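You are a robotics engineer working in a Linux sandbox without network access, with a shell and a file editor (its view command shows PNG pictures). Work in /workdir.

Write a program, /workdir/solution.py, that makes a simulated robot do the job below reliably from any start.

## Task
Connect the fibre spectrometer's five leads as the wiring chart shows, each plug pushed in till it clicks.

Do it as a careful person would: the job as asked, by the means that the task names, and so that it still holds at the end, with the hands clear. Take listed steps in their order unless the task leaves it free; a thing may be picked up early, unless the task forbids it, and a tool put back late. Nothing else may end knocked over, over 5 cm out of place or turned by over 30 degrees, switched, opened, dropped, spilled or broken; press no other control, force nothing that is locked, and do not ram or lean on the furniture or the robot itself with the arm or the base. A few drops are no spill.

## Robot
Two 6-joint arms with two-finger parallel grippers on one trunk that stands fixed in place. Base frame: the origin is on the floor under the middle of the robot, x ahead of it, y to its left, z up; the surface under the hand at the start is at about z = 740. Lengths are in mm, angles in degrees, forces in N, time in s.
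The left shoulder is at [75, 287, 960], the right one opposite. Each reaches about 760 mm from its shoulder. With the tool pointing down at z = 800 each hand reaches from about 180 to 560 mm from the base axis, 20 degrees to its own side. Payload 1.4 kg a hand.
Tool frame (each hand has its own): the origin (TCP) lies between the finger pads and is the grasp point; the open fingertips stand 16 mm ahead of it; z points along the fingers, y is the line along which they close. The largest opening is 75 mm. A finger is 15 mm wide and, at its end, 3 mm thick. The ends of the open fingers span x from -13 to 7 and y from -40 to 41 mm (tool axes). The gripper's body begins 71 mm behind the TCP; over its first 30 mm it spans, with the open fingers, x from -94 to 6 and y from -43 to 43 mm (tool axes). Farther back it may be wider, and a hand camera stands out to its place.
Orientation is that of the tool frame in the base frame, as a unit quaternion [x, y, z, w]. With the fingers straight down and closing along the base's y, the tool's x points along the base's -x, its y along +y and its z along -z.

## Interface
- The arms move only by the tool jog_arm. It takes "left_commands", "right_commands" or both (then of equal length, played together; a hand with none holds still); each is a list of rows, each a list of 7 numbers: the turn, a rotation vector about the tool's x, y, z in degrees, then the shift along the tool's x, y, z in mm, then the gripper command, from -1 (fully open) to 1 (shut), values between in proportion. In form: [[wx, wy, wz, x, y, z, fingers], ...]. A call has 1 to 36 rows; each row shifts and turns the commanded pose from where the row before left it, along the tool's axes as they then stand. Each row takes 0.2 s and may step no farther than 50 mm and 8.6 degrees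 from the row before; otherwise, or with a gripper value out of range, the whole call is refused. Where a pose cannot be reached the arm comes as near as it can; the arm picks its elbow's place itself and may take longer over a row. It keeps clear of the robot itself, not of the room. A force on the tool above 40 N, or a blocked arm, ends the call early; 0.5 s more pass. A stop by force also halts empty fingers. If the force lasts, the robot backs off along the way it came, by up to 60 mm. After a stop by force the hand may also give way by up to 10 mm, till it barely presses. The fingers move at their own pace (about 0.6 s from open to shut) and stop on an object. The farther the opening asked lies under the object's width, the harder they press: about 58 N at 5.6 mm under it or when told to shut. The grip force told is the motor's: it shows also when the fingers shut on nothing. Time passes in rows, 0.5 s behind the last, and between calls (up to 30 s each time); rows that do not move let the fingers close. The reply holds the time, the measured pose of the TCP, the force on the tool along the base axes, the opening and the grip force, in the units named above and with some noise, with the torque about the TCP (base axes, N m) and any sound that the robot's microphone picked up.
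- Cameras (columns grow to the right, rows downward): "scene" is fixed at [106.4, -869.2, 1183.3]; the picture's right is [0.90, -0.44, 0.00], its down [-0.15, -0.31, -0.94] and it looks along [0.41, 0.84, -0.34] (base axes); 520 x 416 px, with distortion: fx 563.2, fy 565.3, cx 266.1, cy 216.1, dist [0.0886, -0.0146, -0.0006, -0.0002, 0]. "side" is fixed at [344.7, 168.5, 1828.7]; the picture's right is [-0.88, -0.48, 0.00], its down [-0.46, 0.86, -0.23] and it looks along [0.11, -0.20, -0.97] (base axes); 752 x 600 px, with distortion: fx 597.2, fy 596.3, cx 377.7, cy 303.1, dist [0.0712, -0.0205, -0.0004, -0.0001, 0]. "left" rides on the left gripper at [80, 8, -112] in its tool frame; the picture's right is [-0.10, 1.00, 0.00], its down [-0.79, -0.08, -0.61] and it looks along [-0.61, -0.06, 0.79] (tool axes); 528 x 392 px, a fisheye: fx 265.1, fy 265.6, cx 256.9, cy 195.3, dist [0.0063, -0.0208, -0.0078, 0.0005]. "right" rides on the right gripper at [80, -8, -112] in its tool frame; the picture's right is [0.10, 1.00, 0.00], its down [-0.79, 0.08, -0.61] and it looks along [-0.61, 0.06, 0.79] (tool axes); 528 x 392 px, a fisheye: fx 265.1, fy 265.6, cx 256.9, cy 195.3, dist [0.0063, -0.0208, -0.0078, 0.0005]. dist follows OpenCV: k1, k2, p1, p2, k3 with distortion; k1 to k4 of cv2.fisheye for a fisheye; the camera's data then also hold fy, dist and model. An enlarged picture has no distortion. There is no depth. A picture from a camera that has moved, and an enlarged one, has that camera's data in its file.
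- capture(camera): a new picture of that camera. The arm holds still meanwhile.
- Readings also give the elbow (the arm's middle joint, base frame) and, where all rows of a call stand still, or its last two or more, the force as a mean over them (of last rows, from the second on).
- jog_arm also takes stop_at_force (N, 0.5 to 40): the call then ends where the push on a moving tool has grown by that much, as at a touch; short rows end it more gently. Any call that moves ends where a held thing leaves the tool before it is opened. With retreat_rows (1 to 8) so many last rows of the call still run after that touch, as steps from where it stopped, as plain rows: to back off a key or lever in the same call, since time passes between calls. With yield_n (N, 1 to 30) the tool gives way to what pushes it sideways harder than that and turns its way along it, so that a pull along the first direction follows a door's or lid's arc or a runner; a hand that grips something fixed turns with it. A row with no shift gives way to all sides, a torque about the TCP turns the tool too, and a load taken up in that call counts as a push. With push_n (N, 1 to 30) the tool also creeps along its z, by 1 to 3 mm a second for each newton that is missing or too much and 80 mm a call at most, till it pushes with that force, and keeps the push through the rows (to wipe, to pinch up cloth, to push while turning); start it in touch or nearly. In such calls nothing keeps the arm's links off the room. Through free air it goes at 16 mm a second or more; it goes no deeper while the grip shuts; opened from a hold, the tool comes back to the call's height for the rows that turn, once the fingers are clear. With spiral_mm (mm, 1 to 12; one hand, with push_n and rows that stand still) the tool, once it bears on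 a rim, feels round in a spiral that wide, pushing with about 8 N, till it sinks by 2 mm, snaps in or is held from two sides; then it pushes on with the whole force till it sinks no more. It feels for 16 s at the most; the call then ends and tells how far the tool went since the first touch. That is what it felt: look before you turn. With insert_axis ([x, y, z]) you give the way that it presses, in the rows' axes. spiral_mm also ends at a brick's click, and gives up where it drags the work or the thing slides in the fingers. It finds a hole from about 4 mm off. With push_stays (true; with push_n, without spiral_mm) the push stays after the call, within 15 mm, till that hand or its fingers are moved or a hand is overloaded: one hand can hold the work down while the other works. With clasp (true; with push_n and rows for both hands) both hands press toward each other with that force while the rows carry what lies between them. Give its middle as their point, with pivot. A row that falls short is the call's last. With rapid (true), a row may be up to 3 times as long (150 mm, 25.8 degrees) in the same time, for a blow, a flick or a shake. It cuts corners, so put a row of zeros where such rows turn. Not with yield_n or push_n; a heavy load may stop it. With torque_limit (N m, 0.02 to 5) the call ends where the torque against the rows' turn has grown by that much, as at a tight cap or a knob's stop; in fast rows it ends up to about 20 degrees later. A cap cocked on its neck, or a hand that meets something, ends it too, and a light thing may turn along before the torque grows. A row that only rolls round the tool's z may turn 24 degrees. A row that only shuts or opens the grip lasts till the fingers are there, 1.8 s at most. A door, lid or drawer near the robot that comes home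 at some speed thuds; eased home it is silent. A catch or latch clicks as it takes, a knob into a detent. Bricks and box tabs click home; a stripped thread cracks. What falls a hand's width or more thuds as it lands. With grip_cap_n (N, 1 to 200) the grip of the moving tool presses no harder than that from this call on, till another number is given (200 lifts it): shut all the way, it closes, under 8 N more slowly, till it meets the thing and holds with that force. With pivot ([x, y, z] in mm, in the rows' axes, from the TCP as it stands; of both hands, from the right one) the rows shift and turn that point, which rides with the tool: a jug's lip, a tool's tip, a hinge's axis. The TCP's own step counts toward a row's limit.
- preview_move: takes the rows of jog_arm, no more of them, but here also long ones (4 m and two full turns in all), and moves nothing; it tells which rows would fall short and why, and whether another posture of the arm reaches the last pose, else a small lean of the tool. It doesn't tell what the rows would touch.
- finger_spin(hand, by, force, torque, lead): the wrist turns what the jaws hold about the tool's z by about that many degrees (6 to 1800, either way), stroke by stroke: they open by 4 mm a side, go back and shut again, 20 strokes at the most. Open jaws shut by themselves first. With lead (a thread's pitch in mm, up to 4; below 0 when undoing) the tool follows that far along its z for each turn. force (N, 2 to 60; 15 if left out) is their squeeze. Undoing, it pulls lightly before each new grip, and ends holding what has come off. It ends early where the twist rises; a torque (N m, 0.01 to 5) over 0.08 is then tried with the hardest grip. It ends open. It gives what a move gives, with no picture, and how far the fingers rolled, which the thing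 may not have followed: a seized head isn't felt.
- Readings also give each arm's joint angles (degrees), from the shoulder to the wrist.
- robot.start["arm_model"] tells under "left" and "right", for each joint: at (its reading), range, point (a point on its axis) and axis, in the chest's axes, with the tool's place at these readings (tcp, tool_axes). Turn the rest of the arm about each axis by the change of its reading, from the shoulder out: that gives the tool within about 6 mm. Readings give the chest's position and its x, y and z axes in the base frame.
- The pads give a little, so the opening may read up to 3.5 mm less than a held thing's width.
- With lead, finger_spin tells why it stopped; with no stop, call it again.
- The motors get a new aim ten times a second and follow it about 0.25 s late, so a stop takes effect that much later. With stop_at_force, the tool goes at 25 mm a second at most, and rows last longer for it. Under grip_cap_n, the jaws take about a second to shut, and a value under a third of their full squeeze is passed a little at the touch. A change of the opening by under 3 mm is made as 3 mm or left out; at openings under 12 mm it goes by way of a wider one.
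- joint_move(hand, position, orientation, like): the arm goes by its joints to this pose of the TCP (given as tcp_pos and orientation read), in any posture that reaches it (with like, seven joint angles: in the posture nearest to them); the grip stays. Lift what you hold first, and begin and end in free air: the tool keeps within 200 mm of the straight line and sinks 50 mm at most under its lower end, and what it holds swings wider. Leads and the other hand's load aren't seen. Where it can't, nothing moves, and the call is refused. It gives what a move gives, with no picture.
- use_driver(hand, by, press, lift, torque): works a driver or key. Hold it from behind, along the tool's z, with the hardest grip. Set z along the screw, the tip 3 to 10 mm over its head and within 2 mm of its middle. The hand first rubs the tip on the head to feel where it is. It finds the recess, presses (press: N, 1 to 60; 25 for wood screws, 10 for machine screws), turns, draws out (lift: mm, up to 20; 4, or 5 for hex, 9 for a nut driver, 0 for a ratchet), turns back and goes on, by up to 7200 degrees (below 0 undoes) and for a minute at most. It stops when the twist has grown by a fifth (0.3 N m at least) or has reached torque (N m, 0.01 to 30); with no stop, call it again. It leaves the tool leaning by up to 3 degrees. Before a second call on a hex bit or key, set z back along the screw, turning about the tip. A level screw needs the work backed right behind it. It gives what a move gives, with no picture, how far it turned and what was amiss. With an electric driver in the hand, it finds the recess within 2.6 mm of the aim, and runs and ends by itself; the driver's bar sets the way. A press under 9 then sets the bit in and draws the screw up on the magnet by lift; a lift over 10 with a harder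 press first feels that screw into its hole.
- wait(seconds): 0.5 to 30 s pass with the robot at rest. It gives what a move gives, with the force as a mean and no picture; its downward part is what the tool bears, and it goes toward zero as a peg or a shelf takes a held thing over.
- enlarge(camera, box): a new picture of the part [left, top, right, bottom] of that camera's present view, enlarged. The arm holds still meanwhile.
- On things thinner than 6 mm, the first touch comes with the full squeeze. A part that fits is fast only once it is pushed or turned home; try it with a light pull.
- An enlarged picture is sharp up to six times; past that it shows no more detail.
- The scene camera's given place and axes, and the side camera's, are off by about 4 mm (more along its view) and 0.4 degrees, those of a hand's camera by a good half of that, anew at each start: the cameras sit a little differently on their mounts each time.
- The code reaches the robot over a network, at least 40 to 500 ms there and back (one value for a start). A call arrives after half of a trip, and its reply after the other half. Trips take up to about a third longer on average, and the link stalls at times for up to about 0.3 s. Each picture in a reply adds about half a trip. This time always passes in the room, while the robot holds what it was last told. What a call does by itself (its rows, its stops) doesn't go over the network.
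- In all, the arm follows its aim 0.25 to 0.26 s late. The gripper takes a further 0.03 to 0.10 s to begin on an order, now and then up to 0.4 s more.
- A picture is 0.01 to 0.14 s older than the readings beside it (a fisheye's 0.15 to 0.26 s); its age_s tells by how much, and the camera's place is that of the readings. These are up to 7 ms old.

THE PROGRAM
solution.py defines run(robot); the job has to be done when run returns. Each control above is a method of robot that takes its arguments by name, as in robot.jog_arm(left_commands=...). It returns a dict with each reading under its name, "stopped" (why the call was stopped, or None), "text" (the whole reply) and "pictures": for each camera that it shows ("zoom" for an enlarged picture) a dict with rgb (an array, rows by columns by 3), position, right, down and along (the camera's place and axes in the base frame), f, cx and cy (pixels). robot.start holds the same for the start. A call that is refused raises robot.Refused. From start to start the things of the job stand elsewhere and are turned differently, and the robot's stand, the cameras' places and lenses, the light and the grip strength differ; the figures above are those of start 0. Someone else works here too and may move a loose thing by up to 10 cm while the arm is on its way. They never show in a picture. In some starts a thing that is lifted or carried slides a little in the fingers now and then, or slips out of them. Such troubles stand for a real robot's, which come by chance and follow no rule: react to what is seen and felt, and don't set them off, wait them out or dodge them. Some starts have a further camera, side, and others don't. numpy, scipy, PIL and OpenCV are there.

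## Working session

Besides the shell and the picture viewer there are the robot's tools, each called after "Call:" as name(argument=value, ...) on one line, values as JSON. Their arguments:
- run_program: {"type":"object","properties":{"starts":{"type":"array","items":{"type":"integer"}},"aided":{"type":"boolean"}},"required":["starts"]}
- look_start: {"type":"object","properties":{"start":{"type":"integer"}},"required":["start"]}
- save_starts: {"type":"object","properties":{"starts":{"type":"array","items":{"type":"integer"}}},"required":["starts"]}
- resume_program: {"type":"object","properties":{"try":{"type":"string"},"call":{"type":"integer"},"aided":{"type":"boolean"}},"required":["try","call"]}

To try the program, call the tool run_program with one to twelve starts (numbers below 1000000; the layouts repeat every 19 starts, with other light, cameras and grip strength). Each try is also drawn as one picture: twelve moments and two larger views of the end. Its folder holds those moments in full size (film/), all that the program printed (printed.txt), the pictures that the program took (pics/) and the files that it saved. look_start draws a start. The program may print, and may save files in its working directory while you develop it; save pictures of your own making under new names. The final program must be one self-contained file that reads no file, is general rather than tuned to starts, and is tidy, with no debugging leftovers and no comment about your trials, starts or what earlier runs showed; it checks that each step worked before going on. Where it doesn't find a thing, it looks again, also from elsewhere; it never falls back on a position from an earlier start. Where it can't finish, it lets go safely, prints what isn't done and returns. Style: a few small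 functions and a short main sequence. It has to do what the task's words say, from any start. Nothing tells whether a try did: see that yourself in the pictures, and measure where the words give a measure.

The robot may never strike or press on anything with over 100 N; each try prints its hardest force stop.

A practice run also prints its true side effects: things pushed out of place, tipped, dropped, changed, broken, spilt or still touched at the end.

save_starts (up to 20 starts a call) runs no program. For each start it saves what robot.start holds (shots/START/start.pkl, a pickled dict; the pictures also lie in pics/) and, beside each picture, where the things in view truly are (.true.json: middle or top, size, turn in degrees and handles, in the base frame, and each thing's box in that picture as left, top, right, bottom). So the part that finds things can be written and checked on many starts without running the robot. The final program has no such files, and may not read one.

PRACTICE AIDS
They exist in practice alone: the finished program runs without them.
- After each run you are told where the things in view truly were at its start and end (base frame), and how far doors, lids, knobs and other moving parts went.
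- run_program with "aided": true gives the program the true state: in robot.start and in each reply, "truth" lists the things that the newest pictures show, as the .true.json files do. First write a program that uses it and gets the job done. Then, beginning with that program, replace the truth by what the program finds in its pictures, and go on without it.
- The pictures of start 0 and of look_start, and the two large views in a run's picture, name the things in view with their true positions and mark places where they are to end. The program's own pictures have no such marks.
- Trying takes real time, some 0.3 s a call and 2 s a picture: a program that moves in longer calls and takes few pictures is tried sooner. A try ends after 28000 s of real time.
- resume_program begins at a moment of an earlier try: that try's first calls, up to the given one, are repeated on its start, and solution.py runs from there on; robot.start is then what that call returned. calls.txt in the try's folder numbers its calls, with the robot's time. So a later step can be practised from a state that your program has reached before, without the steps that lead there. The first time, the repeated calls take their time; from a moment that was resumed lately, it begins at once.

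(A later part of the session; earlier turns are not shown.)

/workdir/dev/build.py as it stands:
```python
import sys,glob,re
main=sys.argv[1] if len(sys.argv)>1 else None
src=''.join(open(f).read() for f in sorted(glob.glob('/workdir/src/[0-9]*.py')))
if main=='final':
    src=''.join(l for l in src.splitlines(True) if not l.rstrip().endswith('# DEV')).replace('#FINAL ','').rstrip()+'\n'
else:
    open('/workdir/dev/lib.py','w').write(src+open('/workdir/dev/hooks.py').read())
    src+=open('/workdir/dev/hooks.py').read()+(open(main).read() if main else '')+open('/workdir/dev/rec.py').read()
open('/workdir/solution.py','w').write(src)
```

```bash
cd /workdir && cat src/60_plan.py
```

```text
# ---------------------------------------------------------------- choosing what to do next

Grip = namedtuple("Grip", "lean back skew")
Step = namedtuple("Step", "arm plug grip socket shift")
GRIPS = sorted((Grip(*grip) for grip in product((46, 40, 34), (0, 4, 8), (0, -10, 10, -20, 20))),
               key=lambda grip: 1.2 * grip.back + 0.8 * abs(grip.skew) - grip.lean)
PUSHING_GRIPS = [Grip(lean, -3, 0) for lean in (60, 55, 50, 45)]  # the flatter the hand, the harder it can push
SHIFTING_GRIPS = [Grip(lean, back, turn + skew) for back, skew, turn, lean  # the later ones take the cable
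                  in product((0, 8, 30, 60, 90, 120), (0, -20, 20, -35, 35), (0, 180), (30, 46, 10))]
GRIP_PLACE = 15.5  # how far behind the front of a plug the fingertips like to be
SHIFT_COST = 0.3  # how much hindrance a shift has to save
SLACK_SPAN = 200  # a lead whose plugs are farther apart than this drags the loose one along
STAGES = np.arange(2 ** len(CHART))[:, None] >> np.arange(len(CHART)) & 1  # which plugs are in, at each stage
NEXT_STAGES = np.arange(len(STAGES))[:, None] | 2 ** np.arange(len(CHART))


def grip_pose(grip):
    """The tool in the plug's frame. The fingertips stay just above the plug's underside."""
    return tool_pose((-GRIP_PLACE - grip.back, 0, -4.3), grip.lean, grip.skew) @ frame(-FINGERTIP)


def drawn_back(pose, distance):
    return pose @ frame((0, 0, -distance))


def raised(pose, z):
    return frame((0, 0, max(z - pose[2, 3], 0))) @ pose


def graspable(pose):
    """A plug's pose as the fingers follow it: level, unless its tail is propped up or it leans on an edge."""
    yaw, pitch, roll = Rotation.from_matrix(pose[:3, :3]).as_euler("ZYX", degrees=True)
    roll = np.clip(roll, -25, 25) * (20 < abs(roll) < 55)
    return lying(place(pose, PLUG_MIDDLE) + (0, 0, abs(roll) / 10), yaw, pitch * (pitch > 10), roll)


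def on_cable(grip):
    return grip.back > 20


def anchor(plug, grip):
    """The pose to which a grip is fitted; for one on the cable, that of a plug in line with the cable there."""
    back = grip.back + GRIP_PLACE
    at = int(back - TAIL_START) // TAIL_STEP
    if not 0 < at < len(plug.tail) - 1:
        return graspable(plug.pose)
    x, y, _ = plug.tail[at - 1] - plug.tail[at + 1]
    return frame(plug.tail[at], (0, 0, np.degrees(np.arctan2(y, x)))) @ frame((back, 0, 2.5))


def opening_for(plug, grip):
    return 18 if on_cable(grip) else SHAPES[plug.colour].width + 11 + 25 * abs(np.sin(np.radians(grip.skew)))


@cache
def hand_points(opening):
    """Points all over the fingers, and on the camera's corners, in the tool frame."""
    points = list(product((76, 100), (-20, 20), (-108, -132)))
    for z in np.linspace(16, -70, 18):
        front, thick = np.interp(z, (-55, -35, 0, 16), (-102, -50, -13, -6)), np.interp(z, (-55, -10, 16), (24, 7, 3))
        across = opening / 2 + np.linspace(0, thick, 3)
        points += product(np.linspace(6, front, int(2 - front / 7)), np.r_[across, -across], [z])
    return np.array(points)


def obstacles(bench, plug):
    """Boxes, each as its pose and half its size, around the units, the sphere's dome and all plugs but this one."""
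    boxes = [(frame((60, (unit.left + unit.right) / 2, 0)), (60, (unit.left - unit.right) / 2, unit.height))
             for unit in UNITS] + [(frame((58, -177, 0)), (36, 36, 132))]
    plugs = bench.besides(plug) + list(map(seated, bench.done))
    return boxes + [(other.pose @ frame(PLUG_MIDDLE), (20, SHAPES[other.colour].width / 2 - 1, PLUG_HEIGHT / 2 - 1))
                    for other in plugs]


def has_room(arm, pose, opening, boxes, margin=3):
    points = place(pose, hand_points(opening))
    return (points[:, 2].min() > -5
            and all((abs(place(inv(box), points)) - half).max(1).min() > margin for box, half in boxes)
            and all(map(arm.reaches, (raised(drawn_back(pose, 55), 100), drawn_back(pose, 55), pose))))


def find_grip(arm, bench, plug, socket, shift):
    """A grip with which the arm can take the plug and, unless it is only to be shifted, plug it in; or None."""
    boxes, width = obstacles(bench, plug), SHAPES[plug.colour].width
    if not (on_bench(plug) or shift or bench.setbacks[plug.colour] % 2):
        return next((grip for grip in PUSHING_GRIPS
                     if has_room(arm, plug.pose @ grip_pose(grip), opening_for(plug, grip), boxes)), None)
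    cables = [(frame((-70, done.y, 0)), (70, 5, SOCKET_Z)) for done in bench.done]

    @cache
    def fits(grip):
        return shift or has_room(arm, home(socket) @ grip_pose(grip), width + 8, boxes)
    grips = (grip for grip in (SHIFTING_GRIPS if shift else GRIPS) if fits(grip._replace(skew=0))
             and has_room(arm, anchor(plug, grip) @ grip_pose(grip), opening_for(plug, grip),
                          boxes + on_cable(grip) * cables))
    return [None, *islice(grips, 1 + bench.setbacks[plug.colour] % 4)][-1]


def course(plug, mate):
    """Half a lead from this plug on, as complex numbers on the bench: as it was seen, or else as it would fall."""
    (way, start), (end_way, end) = ((1, 1j) @ each.pose[:2, ::3] for each in (plug, mate))
    if len(plug.tail):
        return *(start - np.arange(0, TAIL_START, 6) * way), *(plug.tail[::2] @ (1, 1j, 0))
    reach, t = 960 - abs(end - start), np.linspace(0, 0.55, 35)
    return tuple((1 - t) ** 2 * ((1 + 2 * t) * start - t * reach * way)
                 + t ** 2 * ((3 - 2 * t) * end - (1 - t) * reach * end_way))


@cache
def hindrance(own, other, hanging):
    """How much one half lead is in the way at another's plug, and how close to that plug they cross; 1 at most."""
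    gaps, backs = abs(np.subtract.outer(own, other)).min(1), np.r_[0, abs(np.diff(own)).cumsum()]
    close = np.interp(gaps, (15, 52) if hanging else (10, 30), (1, 0)) * np.interp(backs, (50, 130), (1, 0))
    return close.max() ** 2, (np.interp(gaps, (10, 25), (1, 0)) * np.interp(backs, (130, 240), (1, 0))).max()


def snag(plug, own, goal, other, theirs):
    """How much another plug's half lead hinders taking this one to a goal.

    If that lead lies on this one and the plug has to pass over it, the two wind round each other.
    """
    close, crossing = hindrance(own, theirs, not on_bench(other))
    passes = (theirs[0].imag - own[0].imag) * (theirs[0].imag - goal) < 0
    return close + crossing * (passes and other.colour in plug.under)


def states(plugs):
    """For each socket: its plug as it is now, and as it will be when it is in."""
    return [(plug or seated(socket), seated(socket)) for socket, plug in zip(CHART, plugs)]


def trouble(plugs):
    """For each socket, how much its loose plug is hindered now, and the least hindrance in all if it goes in first."""
    ends, cost = states(plugs), np.where(STAGES, np.inf, 0)
    courses = [[[course(end, mate) for mate in ends[i ^ 1]] for end in ends[i]] for i in range(len(CHART))]
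    loose = [i for i, plug in enumerate(plugs) if plug]
    for i in loose:
        span = norm((ends[i][1].pose - ends[i ^ 1][0].pose)[:2, 3])
        cost[:, i] += (1 - STAGES[:, i ^ 1]) * max(span - SLACK_SPAN, 0) / 1000
        for j in set(range(len(CHART))) - {i}:
            later = overlaid(plugs[i], CHART[j].colour) if plugs[j] else plugs[i]
            table = np.array([[snag(plug, courses[i][0][0], CHART[i].y, end, theirs) for theirs in both]
                              for plug, end, both in zip((plugs[i], later), ends[j], courses[j])])
            cost[:, i] += table[STAGES[:, j], STAGES[:, j ^ 1]]
    cost[-1], total, now = 0, cost, len(STAGES) - 1 - sum(2 ** i for i in loose)
    for _ in loose:
        total = cost + total.min(1)[NEXT_STAGES]
    return np.nan_to_num(cost[now], posinf=0), total[now]


def free_spots(plugs, socket):
    """Spots on which to lay this socket's plug down, each with the trouble in all by way of it; the best first."""
    i, ends, spots = CHART.index(socket), [now for now, _ in states(plugs)], []
    here, mate, before = middle(ends[i]), middle(ends[i ^ 1]), trouble(plugs)[0]
    courses = [course(end, ends[j ^ 1]) for j, end in enumerate(ends)]
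    after = [overlaid(plug, socket.colour) for plug in plugs]
    for spot in lattice((-100, (socket.y + here[1]) / 2, PLUG_HEIGHT / 2), NEARER, RIGHT, 80, 240, 20).reshape(-1, 3):
        after[i] = plugs[i]._replace(pose=lying(spot, 0), tail=())
        now, total = trouble(after)
        moving = sum(snag(ends[i], courses[i], spot[1], ends[j], courses[j]) for j in set(range(len(CHART))) - {i})
        crossed = (spot[1] - mate[1]) * (-1) ** i < 45
        spots.append((moving + total.min() + sum(now - before) + before[i] + crossed + norm(spot - here) / 600
                      + max(norm(spot - mate) - SLACK_SPAN, 0) / 200, spot))
    return sorted(spots, key=lambda spot: spot[0])


def stretch(arm, y):
    """How far a place in the row lies to the side of the arm's shoulder."""
    return abs(y - place(arm.base @ arm.chest, arm.points[0])[1])


def nearer_arm(arms, y):
    return make_way(arms, min(arms, key=lambda arm: stretch(arm, y)))


def options(bench):
    """What could be done next, as its cost, the socket, its plug, and whether that is only to be shifted.

    The last resort is to take a plug out again that keeps the fingers from a loose one.
    """
    plugs = bench.charted()
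    totals = dict(zip(CHART, trouble(plugs)[1]))
    least = min(totals.values())
    for socket, plug in bench.pairings().items():
        effort = 0.1 * bench.setbacks[plug.colour] + 0.02 * len(bench.open_sockets(plug.colour))
        yield effort + totals[socket] if on_bench(plug) else -1, socket, plug, False
        shifted = free_spots(plugs, socket)[0][0] if least > SHIFT_COST else least
        effort += SHIFT_COST * (1 + bench.shifts[socket])
        yield effort + (shifted if shifted < least else totals[socket]), socket, plug, True
        for other in bench.done:
            if (distance := norm(middle(plug) - home(other)[:3, 3])) < 70:
                yield 100 + distance, other, seated(other), True


def choose(arms, bench):
    """The cheapest step for which an arm has a grip, or None."""
    def cost(candidate):
        (trouble_left, socket, plug, _), arm = candidate
        strain = sum(max(stretch(arm, y) - 250, 0) for y in (socket.y, middle(plug)[1]))
        return 5000 * trouble_left + strain + 0.2 * norm(middle(plug) - arm.pose()[:3, 3])
    for (_, socket, plug, shift), arm in sorted(product(options(bench), arms), key=cost):
        if grip := find_grip(arm, bench, plug, socket, shift):
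            log('plan', 0, _, trouble(bench.charted())[0][CHART.index(socket)])  # DEV
            return Step(arm, plug, grip, socket, shift)
    return None
```

```bash
cd /workdir && cat src/30_plug.py src/50_survey.py
```

```text
# ---------------------------------------------------------------- finding plugs

# A plug's frame has its origin in the middle of the body's front face, with x along the metal nose.
# Its tail is the course of its cable, and it lies under the leads of some colours; all, where that isn't known.
Plug = namedtuple("Plug", "colour pose tail under", defaults=[(), frozenset(HOLES)])
Shape = namedtuple("Shape", "width nose hue")
SHAPES = {"black": Shape(13, 10, None), "orange": Shape(13, 14, 40), "green": Shape(17, 13, 148),
          "blue": Shape(13, 14, 218), "red": Shape(17, 9, 0)}
PLUG_LENGTH, PLUG_HEIGHT, PLUG_CORNER = 28, 13, 2.6
PLUG_MIDDLE = np.array([-PLUG_LENGTH / 2, 0, 0])
TAIL_START, TAIL_STEP = 36, 3


def likeness(view, colour):
    """For each pixel, how much it looks like a lead of this colour."""
    red, green, blue = cv2.split(np.log(cv2.GaussianBlur(view.rgb, (0, 0), 0.7) / view.white + 6))
    chroma = red - (green + blue) / 2 + 0.866j * (green - blue)
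    if SHAPES[colour].hue is None:
        return (5.6 - np.maximum(np.maximum(red, green), blue)) * np.clip(2.2 - 4 * abs(chroma), 0, 1)
    off = abs(np.angle(chroma * np.exp(-1j * np.radians(SHAPES[colour].hue)), deg=True))
    return (abs(chroma) * np.clip((24 if SHAPES[colour].hue < 90 else 38) / 10 - off / 10, 0, 1)).astype(np.float32)


@cache
def surfaces(shape):
    """Points on the plug's body, on its boot, and around the first bit of its cable."""
    turn, rise = np.meshgrid(np.radians(np.arange(0, 91, 15)), np.radians(np.arange(0, 91, 15)))
    octant = np.stack([np.cos(turn) * np.cos(rise), np.sin(turn) * np.cos(rise), np.sin(rise)], -1).reshape(-1, 3)
    corner = np.array([PLUG_LENGTH, shape.width, PLUG_HEIGHT]) / 2 + PLUG_CORNER * (octant - 1)
    body = np.concatenate([corner * signs for signs in product((-1, 1), repeat=3)]) + PLUG_MIDDLE
    around = np.radians(np.arange(0, 360, 10))

    def ring(back, radius):
        return np.stack([np.full(36, -PLUG_LENGTH - back), radius * np.cos(around), radius * np.sin(around)], -1)
    return body, np.r_[ring(0, 4.5), ring(10, 3)], np.r_[ring(10, 2.6), ring(25, 2.6)]


def outline(view, shape, pose, spacing=1.):
    """Points of the plug's frame that lie on its silhouette, and the outward directions there in the picture."""
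    parts = surfaces(shape)
    pixels = [view.pixels(place(pose, part)).astype(np.float32) for part in parts]
    hulls = [cv2.convexHull(part, returnPoints=False).ravel() for part in pixels]
    points, normals, scale = [], [], view.scale(pose[:3, 3])
    for i in (0, 1):
        ring = np.r_[hulls[i], hulls[i][0]]
        sides = np.diff(pixels[i][ring], axis=0)
        run = np.r_[0, np.cumsum(norm(sides, axis=1))]
        for at in np.interp(np.arange(0, run[-1] - 1e-3, spacing * scale), run, np.arange(len(run))):
            k, part = int(at), at % 1
            pixel = (pixels[i][ring[k]] + part * sides[k]).tolist()
            if all(cv2.pointPolygonTest(pixels[j][hulls[j]], pixel, True) < -0.4 * scale for j in (1 - i, 2)):
                points.append(parts[i][ring[k]] * (1 - part) + parts[i][ring[k + 1]] * part)
                normals.append(np.array([sides[k][1], -sides[k][0]]) / norm(sides[k]))
    return np.array(points), np.array(normals)


def search_plug(view, like, shape, poses, shifts, band=1.3):
    """The best of these poses, each tried with all these shifts, by the contrast along its outline."""
    results = []
    for pose in poses:
        points, normals = outline(view, shape, pose, 1.5)
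        pixels = view.pixels(place(pose, points) + shifts[:, None])
        normals = normals * max(band * view.scale(pose[:3, 3]), 1.8)
        scores = np.clip((lookup(like, pixels - normals) - lookup(like, pixels + normals)) / 0.45, -1, 1).mean(1)
        results.append((scores.max(), frame(shifts[scores.argmax()]) @ pose))
    return max(results, key=lambda result: result[0])[1]


def find_edges(view, like, pixels, normals, reach):
    """How far along each normal the plug's edge lies, in pixels, and whether there is a clear one."""
    steps = np.arange(-int(reach) - 3, int(reach) + 4)
    lines = pixels[:, None] + steps[None, :, None] * normals[:, None]
    beside = normals[:, None, ::-1] * (1, -1)
    colours, kind = (np.mean([lookup(image, lines + k * beside) for k in range(-2, 3)], 0) for image in (view.rgb, like))
    change = norm(ndimage.gaussian_filter1d(colours, 1, axis=1, order=1), axis=-1)
    drop = np.clip(kind[:, :-6] - kind[:, 6:], 0, 0.6)
    before, at, after = change[:, 2:-4], change[:, 3:-3], change[:, 4:-2]
    merit = np.sqrt(at) * drop * (at >= before) * (at > after) * (drop > 0.1) * (at > 1.5)
    best = np.arange(len(pixels)), merit.argmax(1)
    return steps[3:-3][best[1]] + peak_offset(before[best], at[best], after[best]), merit[best] > 0


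def refine_plug(view, like, shape, pose, expected, doubt, reaches=(1.6, 0.8, 0.5)):
    """Fits the plug's outline to the picture. Gives its pose, and the share of the outline that agrees."""
    share = 0
    for reach in reaches:
        points, normals = outline(view, shape, pose, 0.7)
        pixels, scale = view.pixels(place(pose, points)), view.scale(pose[:3, 3])
        distance, clear = find_edges(view, like, pixels, normals, max(reach * scale, 2))
        if clear.sum() < 10:
            return pose, 0
        edges, sigma, start = pixels + distance[:, None] * normals, 0.5 + 0.04 * scale, between(expected, pose)

        def misfit(six):
            off = (view.pixels(place(expected @ nudge(six), points)) - edges) * normals
            return off[clear].sum(1, keepdims=True) / sigma
        six, _ = fit(misfit, np.diag(np.square(doubt)), (4 * reach, 1.5, 1.5), start)
        pose, share = expected @ nudge(six), (abs(misfit(six)) < 2).sum() / len(points)
    dbg('plug', view, shape, pose, edges[clear], normals[clear], misfit(six), share)  # DEV
    return pose, share


def heading(pose):
    return np.degrees(np.arctan2(pose[1, 0], pose[0, 0]))


def lying(middle, yaw, pitch=0, roll=0):
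    """The pose of a plug whose body has this middle."""
    return frame(middle, (0, 0, yaw)) @ frame(turn=(0, pitch, 0)) @ frame(-PLUG_MIDDLE, (roll, 0, 0))


def blobs(view, colour, points):
    """Those of these points on the bench at which something has a plug's colour and size, the likeliest first."""
    like = lookup(likeness(view, colour), view.pixels(points))
    thick, broad = (cv2.morphologyEx(like, cv2.MORPH_OPEN, cv2.getStructuringElement(cv2.MORPH_ELLIPSE, (size, size)))
                    for size in (5, 17))
    strength = cv2.GaussianBlur(thick - broad, (0, 0), 3) * view.shows(points)
    peaks = (strength == ndimage.maximum_filter(strength, 15)) & (strength > 0.2)
    dbg('blobs', view, colour, points, strength, peaks)  # DEV
    return points[peaks][np.argsort(-strength[peaks])]


def plug_on_bench(view, colour, near):
    """The pose of the plug that lies near this point, seen from above, and the share of its outline that agrees."""
    like, shape, results = likeness(view, colour), SHAPES[colour], []
    shifts = lattice((0, 0, 0), NEARER, RIGHT, 10, 10, 0.5).reshape(-1, 3)
    poses = [lying((*near[:2], PLUG_HEIGHT / 2), yaw) for yaw in range(0, 360, 12)]
    rough = search_plug(view, like, shape, poses, 3 * shifts, 1.6)
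    x, y, _ = place(rough, PLUG_MIDDLE)
    for (height, roll), flip in product({shape.width: 90, PLUG_HEIGHT: 0}.items(), (0, 180)):
        poses = [lying((x, y, height / 2), heading(rough) + flip + turn, 0, roll) for turn in range(-10, 11, 2)]
        pose = search_plug(view, like, shape, poses, shifts, 0.6)
        pose, share = refine_plug(view, like, shape, pose, pose, (5, 5, 0.5, 3, 2, 10))
        spine = lookup(like, view.pixels(place(pose, lattice((-22, 0, 0), RIGHT, NEARER, 2, 44, 1)))) - np.median(like)
        share *= np.median(spine) > (0.45 if shape.hue is None else 0.25)
        results.append((share + 0.08 * pose[2, 2] + 0.5 * spine[PLUG_LENGTH + 2:].mean(), pose, share))
    _, pose, share = max(results, key=lambda result: result[0])
    if 0 < share < 0.8 and (propped := plug_propped_up(view, like, shape, pose))[1] > 0.87:
        return propped
    return pose, share


def plug_propped_up(view, like, shape, level):
    """The same for a plug that its cable tilts or rolls, starting from the best level pose."""
    x, y, _ = place(level, PLUG_MIDDLE)
    poses = [lying((x, y, 8 + pitch / 3), heading(level) + turn, pitch, roll)
             for turn, pitch, roll in product(range(-15, 16, 5), range(0, 31, 10), (0, -30, 30, -60, 60, 90))]
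    pose = search_plug(view, like, shape, poses, lattice((0, 0, 0), NEARER, RIGHT, 12, 12, 0.6).reshape(-1, 3), 0.6)
    return refine_plug(view, like, shape, pose, pose, (5, 5, 1, 12, 6, 10))


def trace_tail(view, colour, pose):
    """Points along a lying plug's cable, from its boot on and as far as the view shows it."""
    def points(course):
        return np.stack([course.real, course.imag, np.full(course.shape, 3)], -1)
    courses = (place(pose, np.outer((TAIL_START - TAIL_STEP, TAIL_START), NEARER)) @ (1, 1j, 0))[None]
    ridge = cv2.GaussianBlur(likeness(view, colour), (0, 0), view.scale(pose[:3, 3]))
    turns, scores = np.radians(np.arange(-15, 16, 3)), np.zeros(1)
    for _ in range(55):
        ends = courses[:, -1:] + np.diff(courses[:, -2:]) * np.exp(1j * turns)
        totals = scores[:, None] + lookup(ridge, view.pixels(points(ends))) - 4 * turns ** 2
        best = np.argsort(-totals, axis=None)[:600]
        courses, scores = np.c_[courses[best // len(turns)], ends.flat[best]], totals.flat[best]
    tail = points(courses[0, 1:])
    return tail[np.logical_and.accumulate(view.shows(tail))]


def colours_on(view, points):
    """The colours of the leads that lie uppermost at these points."""
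    likes = np.array([lookup(cv2.morphologyEx(likeness(view, colour), cv2.MORPH_TOPHAT, np.ones((21, 21))),
                             view.pixels(points[None]))[0] * (0.5 if shape.hue is None else 1)
                      for colour, shape in SHAPES.items()])
    return frozenset(list(SHAPES)[i] for i in likes.argmax(0)[likes.max(0) > 0.3])


def plug_close_up(view, colour, expected):
    """The pose of a plug that lies just before the fingers, and the share of its outline that agrees."""
    like, shape = likeness(view, colour), SHAPES[colour]
    middle = place(expected, PLUG_MIDDLE)
    poses = [frame(middle, (0, 0, turn)) @ frame(-middle) @ expected for turn in range(-12, 13, 3)]
    shifts = lattice((0, 0, 0), *view.pose[:3, :2].T, 36, 12, 1).reshape(-1, 3)
    pose = search_plug(view, like, shape, poses, shifts, 1)
    return refine_plug(view, like, shape, pose, expected, (2, 2, 2, 3, 2, 10))


def plug_in_hand(view, colour, expected):
    """The same for a held plug, seen against the bench. Its top mirrors the fingers, so there darkness tells it."""
    coloured, light = likeness(view, colour), np.log(cv2.GaussianBlur(view.rgb, (0, 0), 1) + 6).mean(-1)
    dark = np.minimum(np.percentile(light[len(light) // 2:], 80) - light, 0.55)
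    poses = [expected @ frame(PLUG_MIDDLE, (0, pitch, 0)) @ frame(-PLUG_MIDDLE) for pitch in range(-20, 17, 2)]
    pose, slides = expected, np.outer(np.arange(-7, 5, 0.4), expected[:3, 2])
    for _ in range(2):
        low, high = view.pixels(place(pose, [(-PLUG_LENGTH, 0, -2), (-PLUG_LENGTH, 0, 5)]))[:, 1]
        rear = np.clip((high - np.arange(len(view.rgb))) / (high - low), 0, 1)[:, None]
        like = (rear * coloured + (1 - rear) * dark).astype(np.float32)
        pose = search_plug(view, like, SHAPES[colour], poses, slides, 0.5)
    return refine_plug(view, like, SHAPES[colour], pose, expected, (0.8, 0.4, 2, 0.15, 5, 0.1), (0.8, 0.5, 0.4))


def plug_in_socket(view, colour, home):
    """The same for a plug that sticks in a socket."""
    like = likeness(view, colour)
    pose = search_plug(view, like, SHAPES[colour], [home], np.outer(np.arange(-3, 14, 0.5), NEARER))
    return refine_plug(view, like, SHAPES[colour], pose, home, (5, 1, 0.05, 0.5, 0.2, 1))


def park(arm):
    rest = tool_pose((300, arm.sign * 480, BENCH_Z + 230), 25)
    if norm(between(arm.command, rest)) > 1:
        arm.send(rest)


def make_way(arms, arm):
    """Parks the other arm, so that this one has the bench to itself."""
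    park(arms[arm is arms[0]])
    return arm


def calibrate(arm, unit, y):
    """Finds the row, learns the arm's errors and the lettering on this side, and measures the fingers' place."""
    arm.find_row(unit, y)
    middle, views, lettered = (unit.left + unit.right) / 2, [], []
    for x, out, z, lean, yaw in ((-45, -60, 170, 25, 0), (-45, 130, 170, 25, 10), (-95, 170, 110, 42, 0),
                                 (-95, 45, 110, 42, 0), (-95, -45, 110, 42, 0), (-95, -175, 110, 42, 0),
                                 (-160, -60, 70, 40, 25), (-160, 90, 70, 40, -25)):
        arm.hover((x, middle + arm.sign * out, z), lean, arm.sign * yaw)
        views.append(arm.look())
        if lean > 40:
            lettered.append(arm.look((0, middle + arm.sign * out, SOCKET_Z), 75))
    arm.relearn(lettered + views)
    for view in lettered:
        if locate(view, arm.marks[:2 * len(CHART)], Arm.PLAY[12:, 12:] / 10)[2] >= 2:
            learn_lettering(view, arm.marks)
    for out in (300, 200, 100, 0, -100):
        arm.hover((-190, middle + arm.sign * out, 190), 0)
        if arm.find_fingertips():
            break
    else:
        raise Failed(f"the {arm.side} fingertips were not seen")
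    bench = [view.sample(lattice((-30, view.pose[1, 3], 0), RIGHT, NEARER, 200, 40, 4)) for view in views]
    white = np.median(bench, (0, 1, 2))
    arm.white = white / white.mean()
    log(arm.side, 'base', arm.base[:3, 3], arm.errors[:12], arm.seat[:3, 3], arm.white, len(arm.marks))  # DEV


# ---------------------------------------------------------------- what lies where

STRIP = 125  # the width of bench that shows between the open fingers


def home(socket):
    """The pose of a plug that is pushed fully into this socket."""
    return frame((0, socket.y, SOCKET_Z))


def seated(socket):
    return Plug(socket.colour, home(socket))


def middle(plug):
    return place(plug.pose, PLUG_MIDDLE)


def on_bench(plug):
    return plug.pose[2, 3] < SOCKET_Z / 2


def overlaid(plug, colour):
    return plug and plug._replace(under=plug.under | {colour})


class Bench:
    """The loose plugs that have been seen, and the sockets that are done."""

    def __init__(self):
        self.loose, self.done = [], set()
        self.setbacks, self.shifts, self.searches = Counter(), Counter(), 0

    def open_sockets(self, colour=None):
        return [socket for socket in CHART if socket not in self.done and colour in (None, socket.colour)]

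    def pairings(self):
        """The loose plug for each socket that has one: the left plug of a lead goes to the left socket."""
        pairs = {}
        for colour in SHAPES:
            plugs = sorted((plug for plug in self.loose if plug.colour == colour), key=lambda plug: -middle(plug)[1])
            sockets = self.open_sockets(colour)
            if len(plugs) == 1:
                sockets.sort(key=lambda socket: abs(socket.y - middle(plugs[0])[1]))
            pairs.update(zip(sockets, plugs))
        return pairs

    def missing(self):
        return [socket for socket in self.open_sockets() if socket not in self.pairings()]

    def charted(self):
        """The loose plugs in the order of the chart, with None where a socket has none."""
        return list(map(self.pairings().get, CHART))

    def besides(self, plug):
        return [other for other in self.loose if other is not plug]

    def take(self, plug):
        """Forgets a plug that has been moved. From now on its lead may lie on any other."""
        self.loose = [overlaid(other, plug.colour) for other in self.besides(plug)]

    def note(self, plug):
        """Takes a sighting in, in place of older ones that it contradicts."""
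        same = [other for other in self.loose if other.colour == plug.colour and norm(middle(other) - middle(plug)) > 10]
        others = [other for other in self.loose if other.colour != plug.colour]
        self.loose = others + [plug, *same][:len(self.open_sockets(plug.colour))]

    def survey(self, arm, y, lean=0):
        """Looks down between the fingers on a strip of the bench. Gives the plugs in it."""
        arm.opening = WIDE_OPEN
        arm.hover((-190 + 6 * lean, y, 200), lean)
        view, grid = arm.look(), lattice((-130, y, PLUG_HEIGHT / 2), RIGHT, NEARER, 2 * STRIP + 60, 360, 2)
        plugged = [view.pixels(place(home(socket), PLUG_MIDDLE)) for socket in self.done]

        def covered(point):
            return (abs(point[1] - y) < STRIP and point[0] < 25 and point[2] < SOCKET_Z - 10
                    and view.shows(point + 15 * NEARER) and not arm.hides(view.pixels(point))
                    and all(norm(view.pixels(point) - pixel) > 12 for pixel in plugged)
                    and not any(point[0] > -3 and unit.right - 2 < point[1] < unit.left + 2 for unit in UNITS))
        for colour in filter(self.open_sockets, SHAPES):
            points = blobs(view, colour, grid)
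            self.loose = [plug for plug in self.loose if plug.colour != colour or not covered(middle(plug))
                          or (norm(points - middle(plug), axis=1) < 10).any()]
            for point in islice(filter(covered, points), 4):
                pose, share = plug_on_bench(arm.look(point, 36), colour, point)
                log('seen', colour, point[:2], between(np.eye(4), pose), share, err(colour, pose))  # DEV
                if share > 0.53:
                    tail = trace_tail(view, colour, pose)
                    self.note(Plug(colour, pose, tail, colours_on(view, np.r_[[point], tail]) - {colour}))
        return [plug for plug in self.loose if covered(middle(plug))]

    def check(self, arm, socket):
        """Looks down on a socket. It stays done only if its plug is seen to be home."""
        for aside in (0, 25, -25):
            arm.hover((-40, socket.y + aside, 115), 22)
            arm.look()
            pose, share = plug_in_socket(arm.look(place(home(socket), PLUG_MIDDLE), 60), socket.colour, home(socket))
            log('check', socket.name, between(home(socket), pose), share)  # DEV
            if socket not in self.done:
                break
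            if share > 0.4 and pose[0, 3] > -2:
                return
        self.done.discard(socket)
        if share > 0.4:
            self.note(Plug(socket.colour, pose))
```

```bash
cd /workdir && ls runs | tail -30; ls runs/026_start79; sed -n 505,535p runs/026_start79/calls.txt | cut -c1-400; cat dev/replay.py | head -60; cat dev/carry.py; ls dev
```

```text
024_start59
024_start60
024_start61
024_start62
024_start63
024_start64
024_start65
024_start66
025_start58
025_start67
025_start68
025_start69
025_start70
025_start71
025_start72
025_start73
025_start74
025_start75
026_start76
026_start77
026_start78
026_start79
026_start81
026_start82
026_start85
026_start86
026_start88
026_start90
026_start91
026_start94
calls.txt
film
film.png
log.txt
pics
printed.txt
rec.pkl
solution.py
505 574.4 s enlarge
506 575.9 s preview_move
507 576.0 s preview_move
508 579.2 s jog_arm
509 579.3 s preview_move
510 581.9 s jog_arm
511 583.0 s wait
512 583.1 s capture
513 583.6 s enlarge
514 584.0 s enlarge
515 586.1 s preview_move
516 586.2 s preview_move
517 589.6 s jog_arm
518 590.7 s wait
519 590.8 s capture
520 591.3 s enlarge
521 592.6 s jog_arm
522 593.8 s jog_arm
523 595.0 s jog_arm
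524 596.0 s jog_arm
525 597.4 s jog_arm
526 599.4 s jog_arm
527 601.8 s jog_arm
528 602.9 s wait
529 604.0 s wait
530 604.1 s capture
531 604.6 s enlarge
532 604.8 s preview_move
533 607.0 s jog_arm
534 608.1 s wait
535 608.2 s capture
import pickle,cv2,sys,os,numpy as np
def calls(d):
    out=[]
    with open(d+'/rec.pkl','rb') as f:
        while True:
            try: out.append(pickle.load(f))
            except EOFError: break
    n=-1; ids=sorted({int(f.split('_')[0]) for f in os.listdir(d+'/pics')})
    for _,_,r in out:
        if isinstance(r,dict) and r['pictures']: n+=1; r['_n']=ids[min(n,len(ids)-1)]
    return out
def withpics(d,i,r):
    r=dict(r,pictures={c:dict(p,rgb=cv2.imread(f'{d}/pics/{r["_n"]:03d}_{c}.png')[...,::-1].copy()) for c,p in r['pictures'].items()}); return r
class End(BaseException): pass
class Replay:
    class Refused(Exception): pass
    def __init__(s,d,stop=10**9):
        s.d=d; s.c=calls(d); s.start=withpics(d,0,s.c[0][2]); s.n=0; s.t=0; s.truth=None; s.stop=stop
    def __getattr__(s,name):
        def call(**k):
            s.n+=1
            if s.n>=min(len(s.c),s.stop): raise End('end')
            n,k0,r=s.c[s.n]
            if n!=name: raise End(f'diverged at {s.n}: {name} vs {n}')
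            if isinstance(r,str): raise s.Refused(r)
            s.t=r.get('clock',s.t); s.truth=r.get('truth')
            return withpics(s.d,s.n,r)
        return call
def module(path):
    import types; m=types.ModuleType('sol'); exec(compile(open(path).read(),path,'exec'),m.__dict__); return m
def replay(d,m,stop=10**9):
    m.CUR[0]=r=Replay(d,stop)
    try: m._run(r)
    except End as e: m.log(e)
    return r
# carry.py RUN CALL body.py : experiment that starts with the state which RUN had at CALL
from replay import *
import base64,zlib,subprocess
d='/workdir/runs/'+sys.argv[1]; m=module(d+'/solution.py'); arms=[]; benches=[]
for cls,keep in ((m.Arm,arms),(m.Bench,benches)):
    def init(s,*a,_i=cls.__init__,_k=keep): _i(s,*a); _k.append(s)
    cls.__init__=init
r=replay(d,m,int(sys.argv[2])+1); print(m.LOG[-2:]); b=benches[0]
S=dict(model=r.start['arm_model'],marks=[tuple(k) for k in arms[0].marks],done=[tuple(s) for s in b.done],loose=[tuple(p) for p in b.loose],
       arms=[{k:getattr(a,k) for k in 'white seat base errors covariance command opening'.split()} for a in arms])
open('/tmp/x_carry.py','w').write('''
def carried(robot):
    import pickle,zlib,base64
    S=pickle.loads(zlib.decompress(base64.b64decode(%r)))
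    st=dict(robot.wait(seconds=0.5)); st['arm_model']=S['model']
    st['pictures']={s:robot.capture(camera=s)['pictures'][s] for s in ('left','right')}; robot.start=st
    marks,bench=[Mark(*k) for k in S['marks']],Bench()
    arms=[Arm(robot,side,marks) for side in ('left','right')]
    for a,s in zip(arms,S['arms']): a.__dict__.update(s)
    bench.done={Socket(*s) for s in S['done']}; bench.loose=[Plug(*p) for p in S['loose']]
    return arms,bench
'''%base64.b64encode(zlib.compress(pickle.dumps(S)))+open(sys.argv[3]).read())
subprocess.run(['python3','/workdir/dev/build.py','/tmp/x_carry.py'])
ba.pkl
ba.py
base.py
blk.py
brief.py
build.py
cal1.py
cal2.py
cam.py
carry.py
col.py
coll.py
cross.py
db.py
des.py
ds.py
dse.py
dsl.py
dsv.py
e1.py
ed.py
errfit.py
fing.py
gcov.py
grid.py
grip.py
hand.pkl
hook.py
hooks.py
hz.py
ih.py
ins.py
lib.py
lint.py
m2.py
m3.py
model.py
mont.py
mosaic.py
mov.py
odd.py
ortho.py
pics.py
reach.py
rec.py
reg.py
reg2.py
replay.py
res.pkl
rough.py
show.py
sim.py
sim2.py
stiff.py
stiff2.py
sv.py
svo.py
t1.py
t2.py
t_h3.py
t_hand.py
t_hand2.py
t_tail.py
t_tilt.py
tips.py
tr.py
x_bear.py
x_cam.py
x_go.py
x_ins.py
x_prev.py
x_pull.py
x_shape.py
x_survey.py
```

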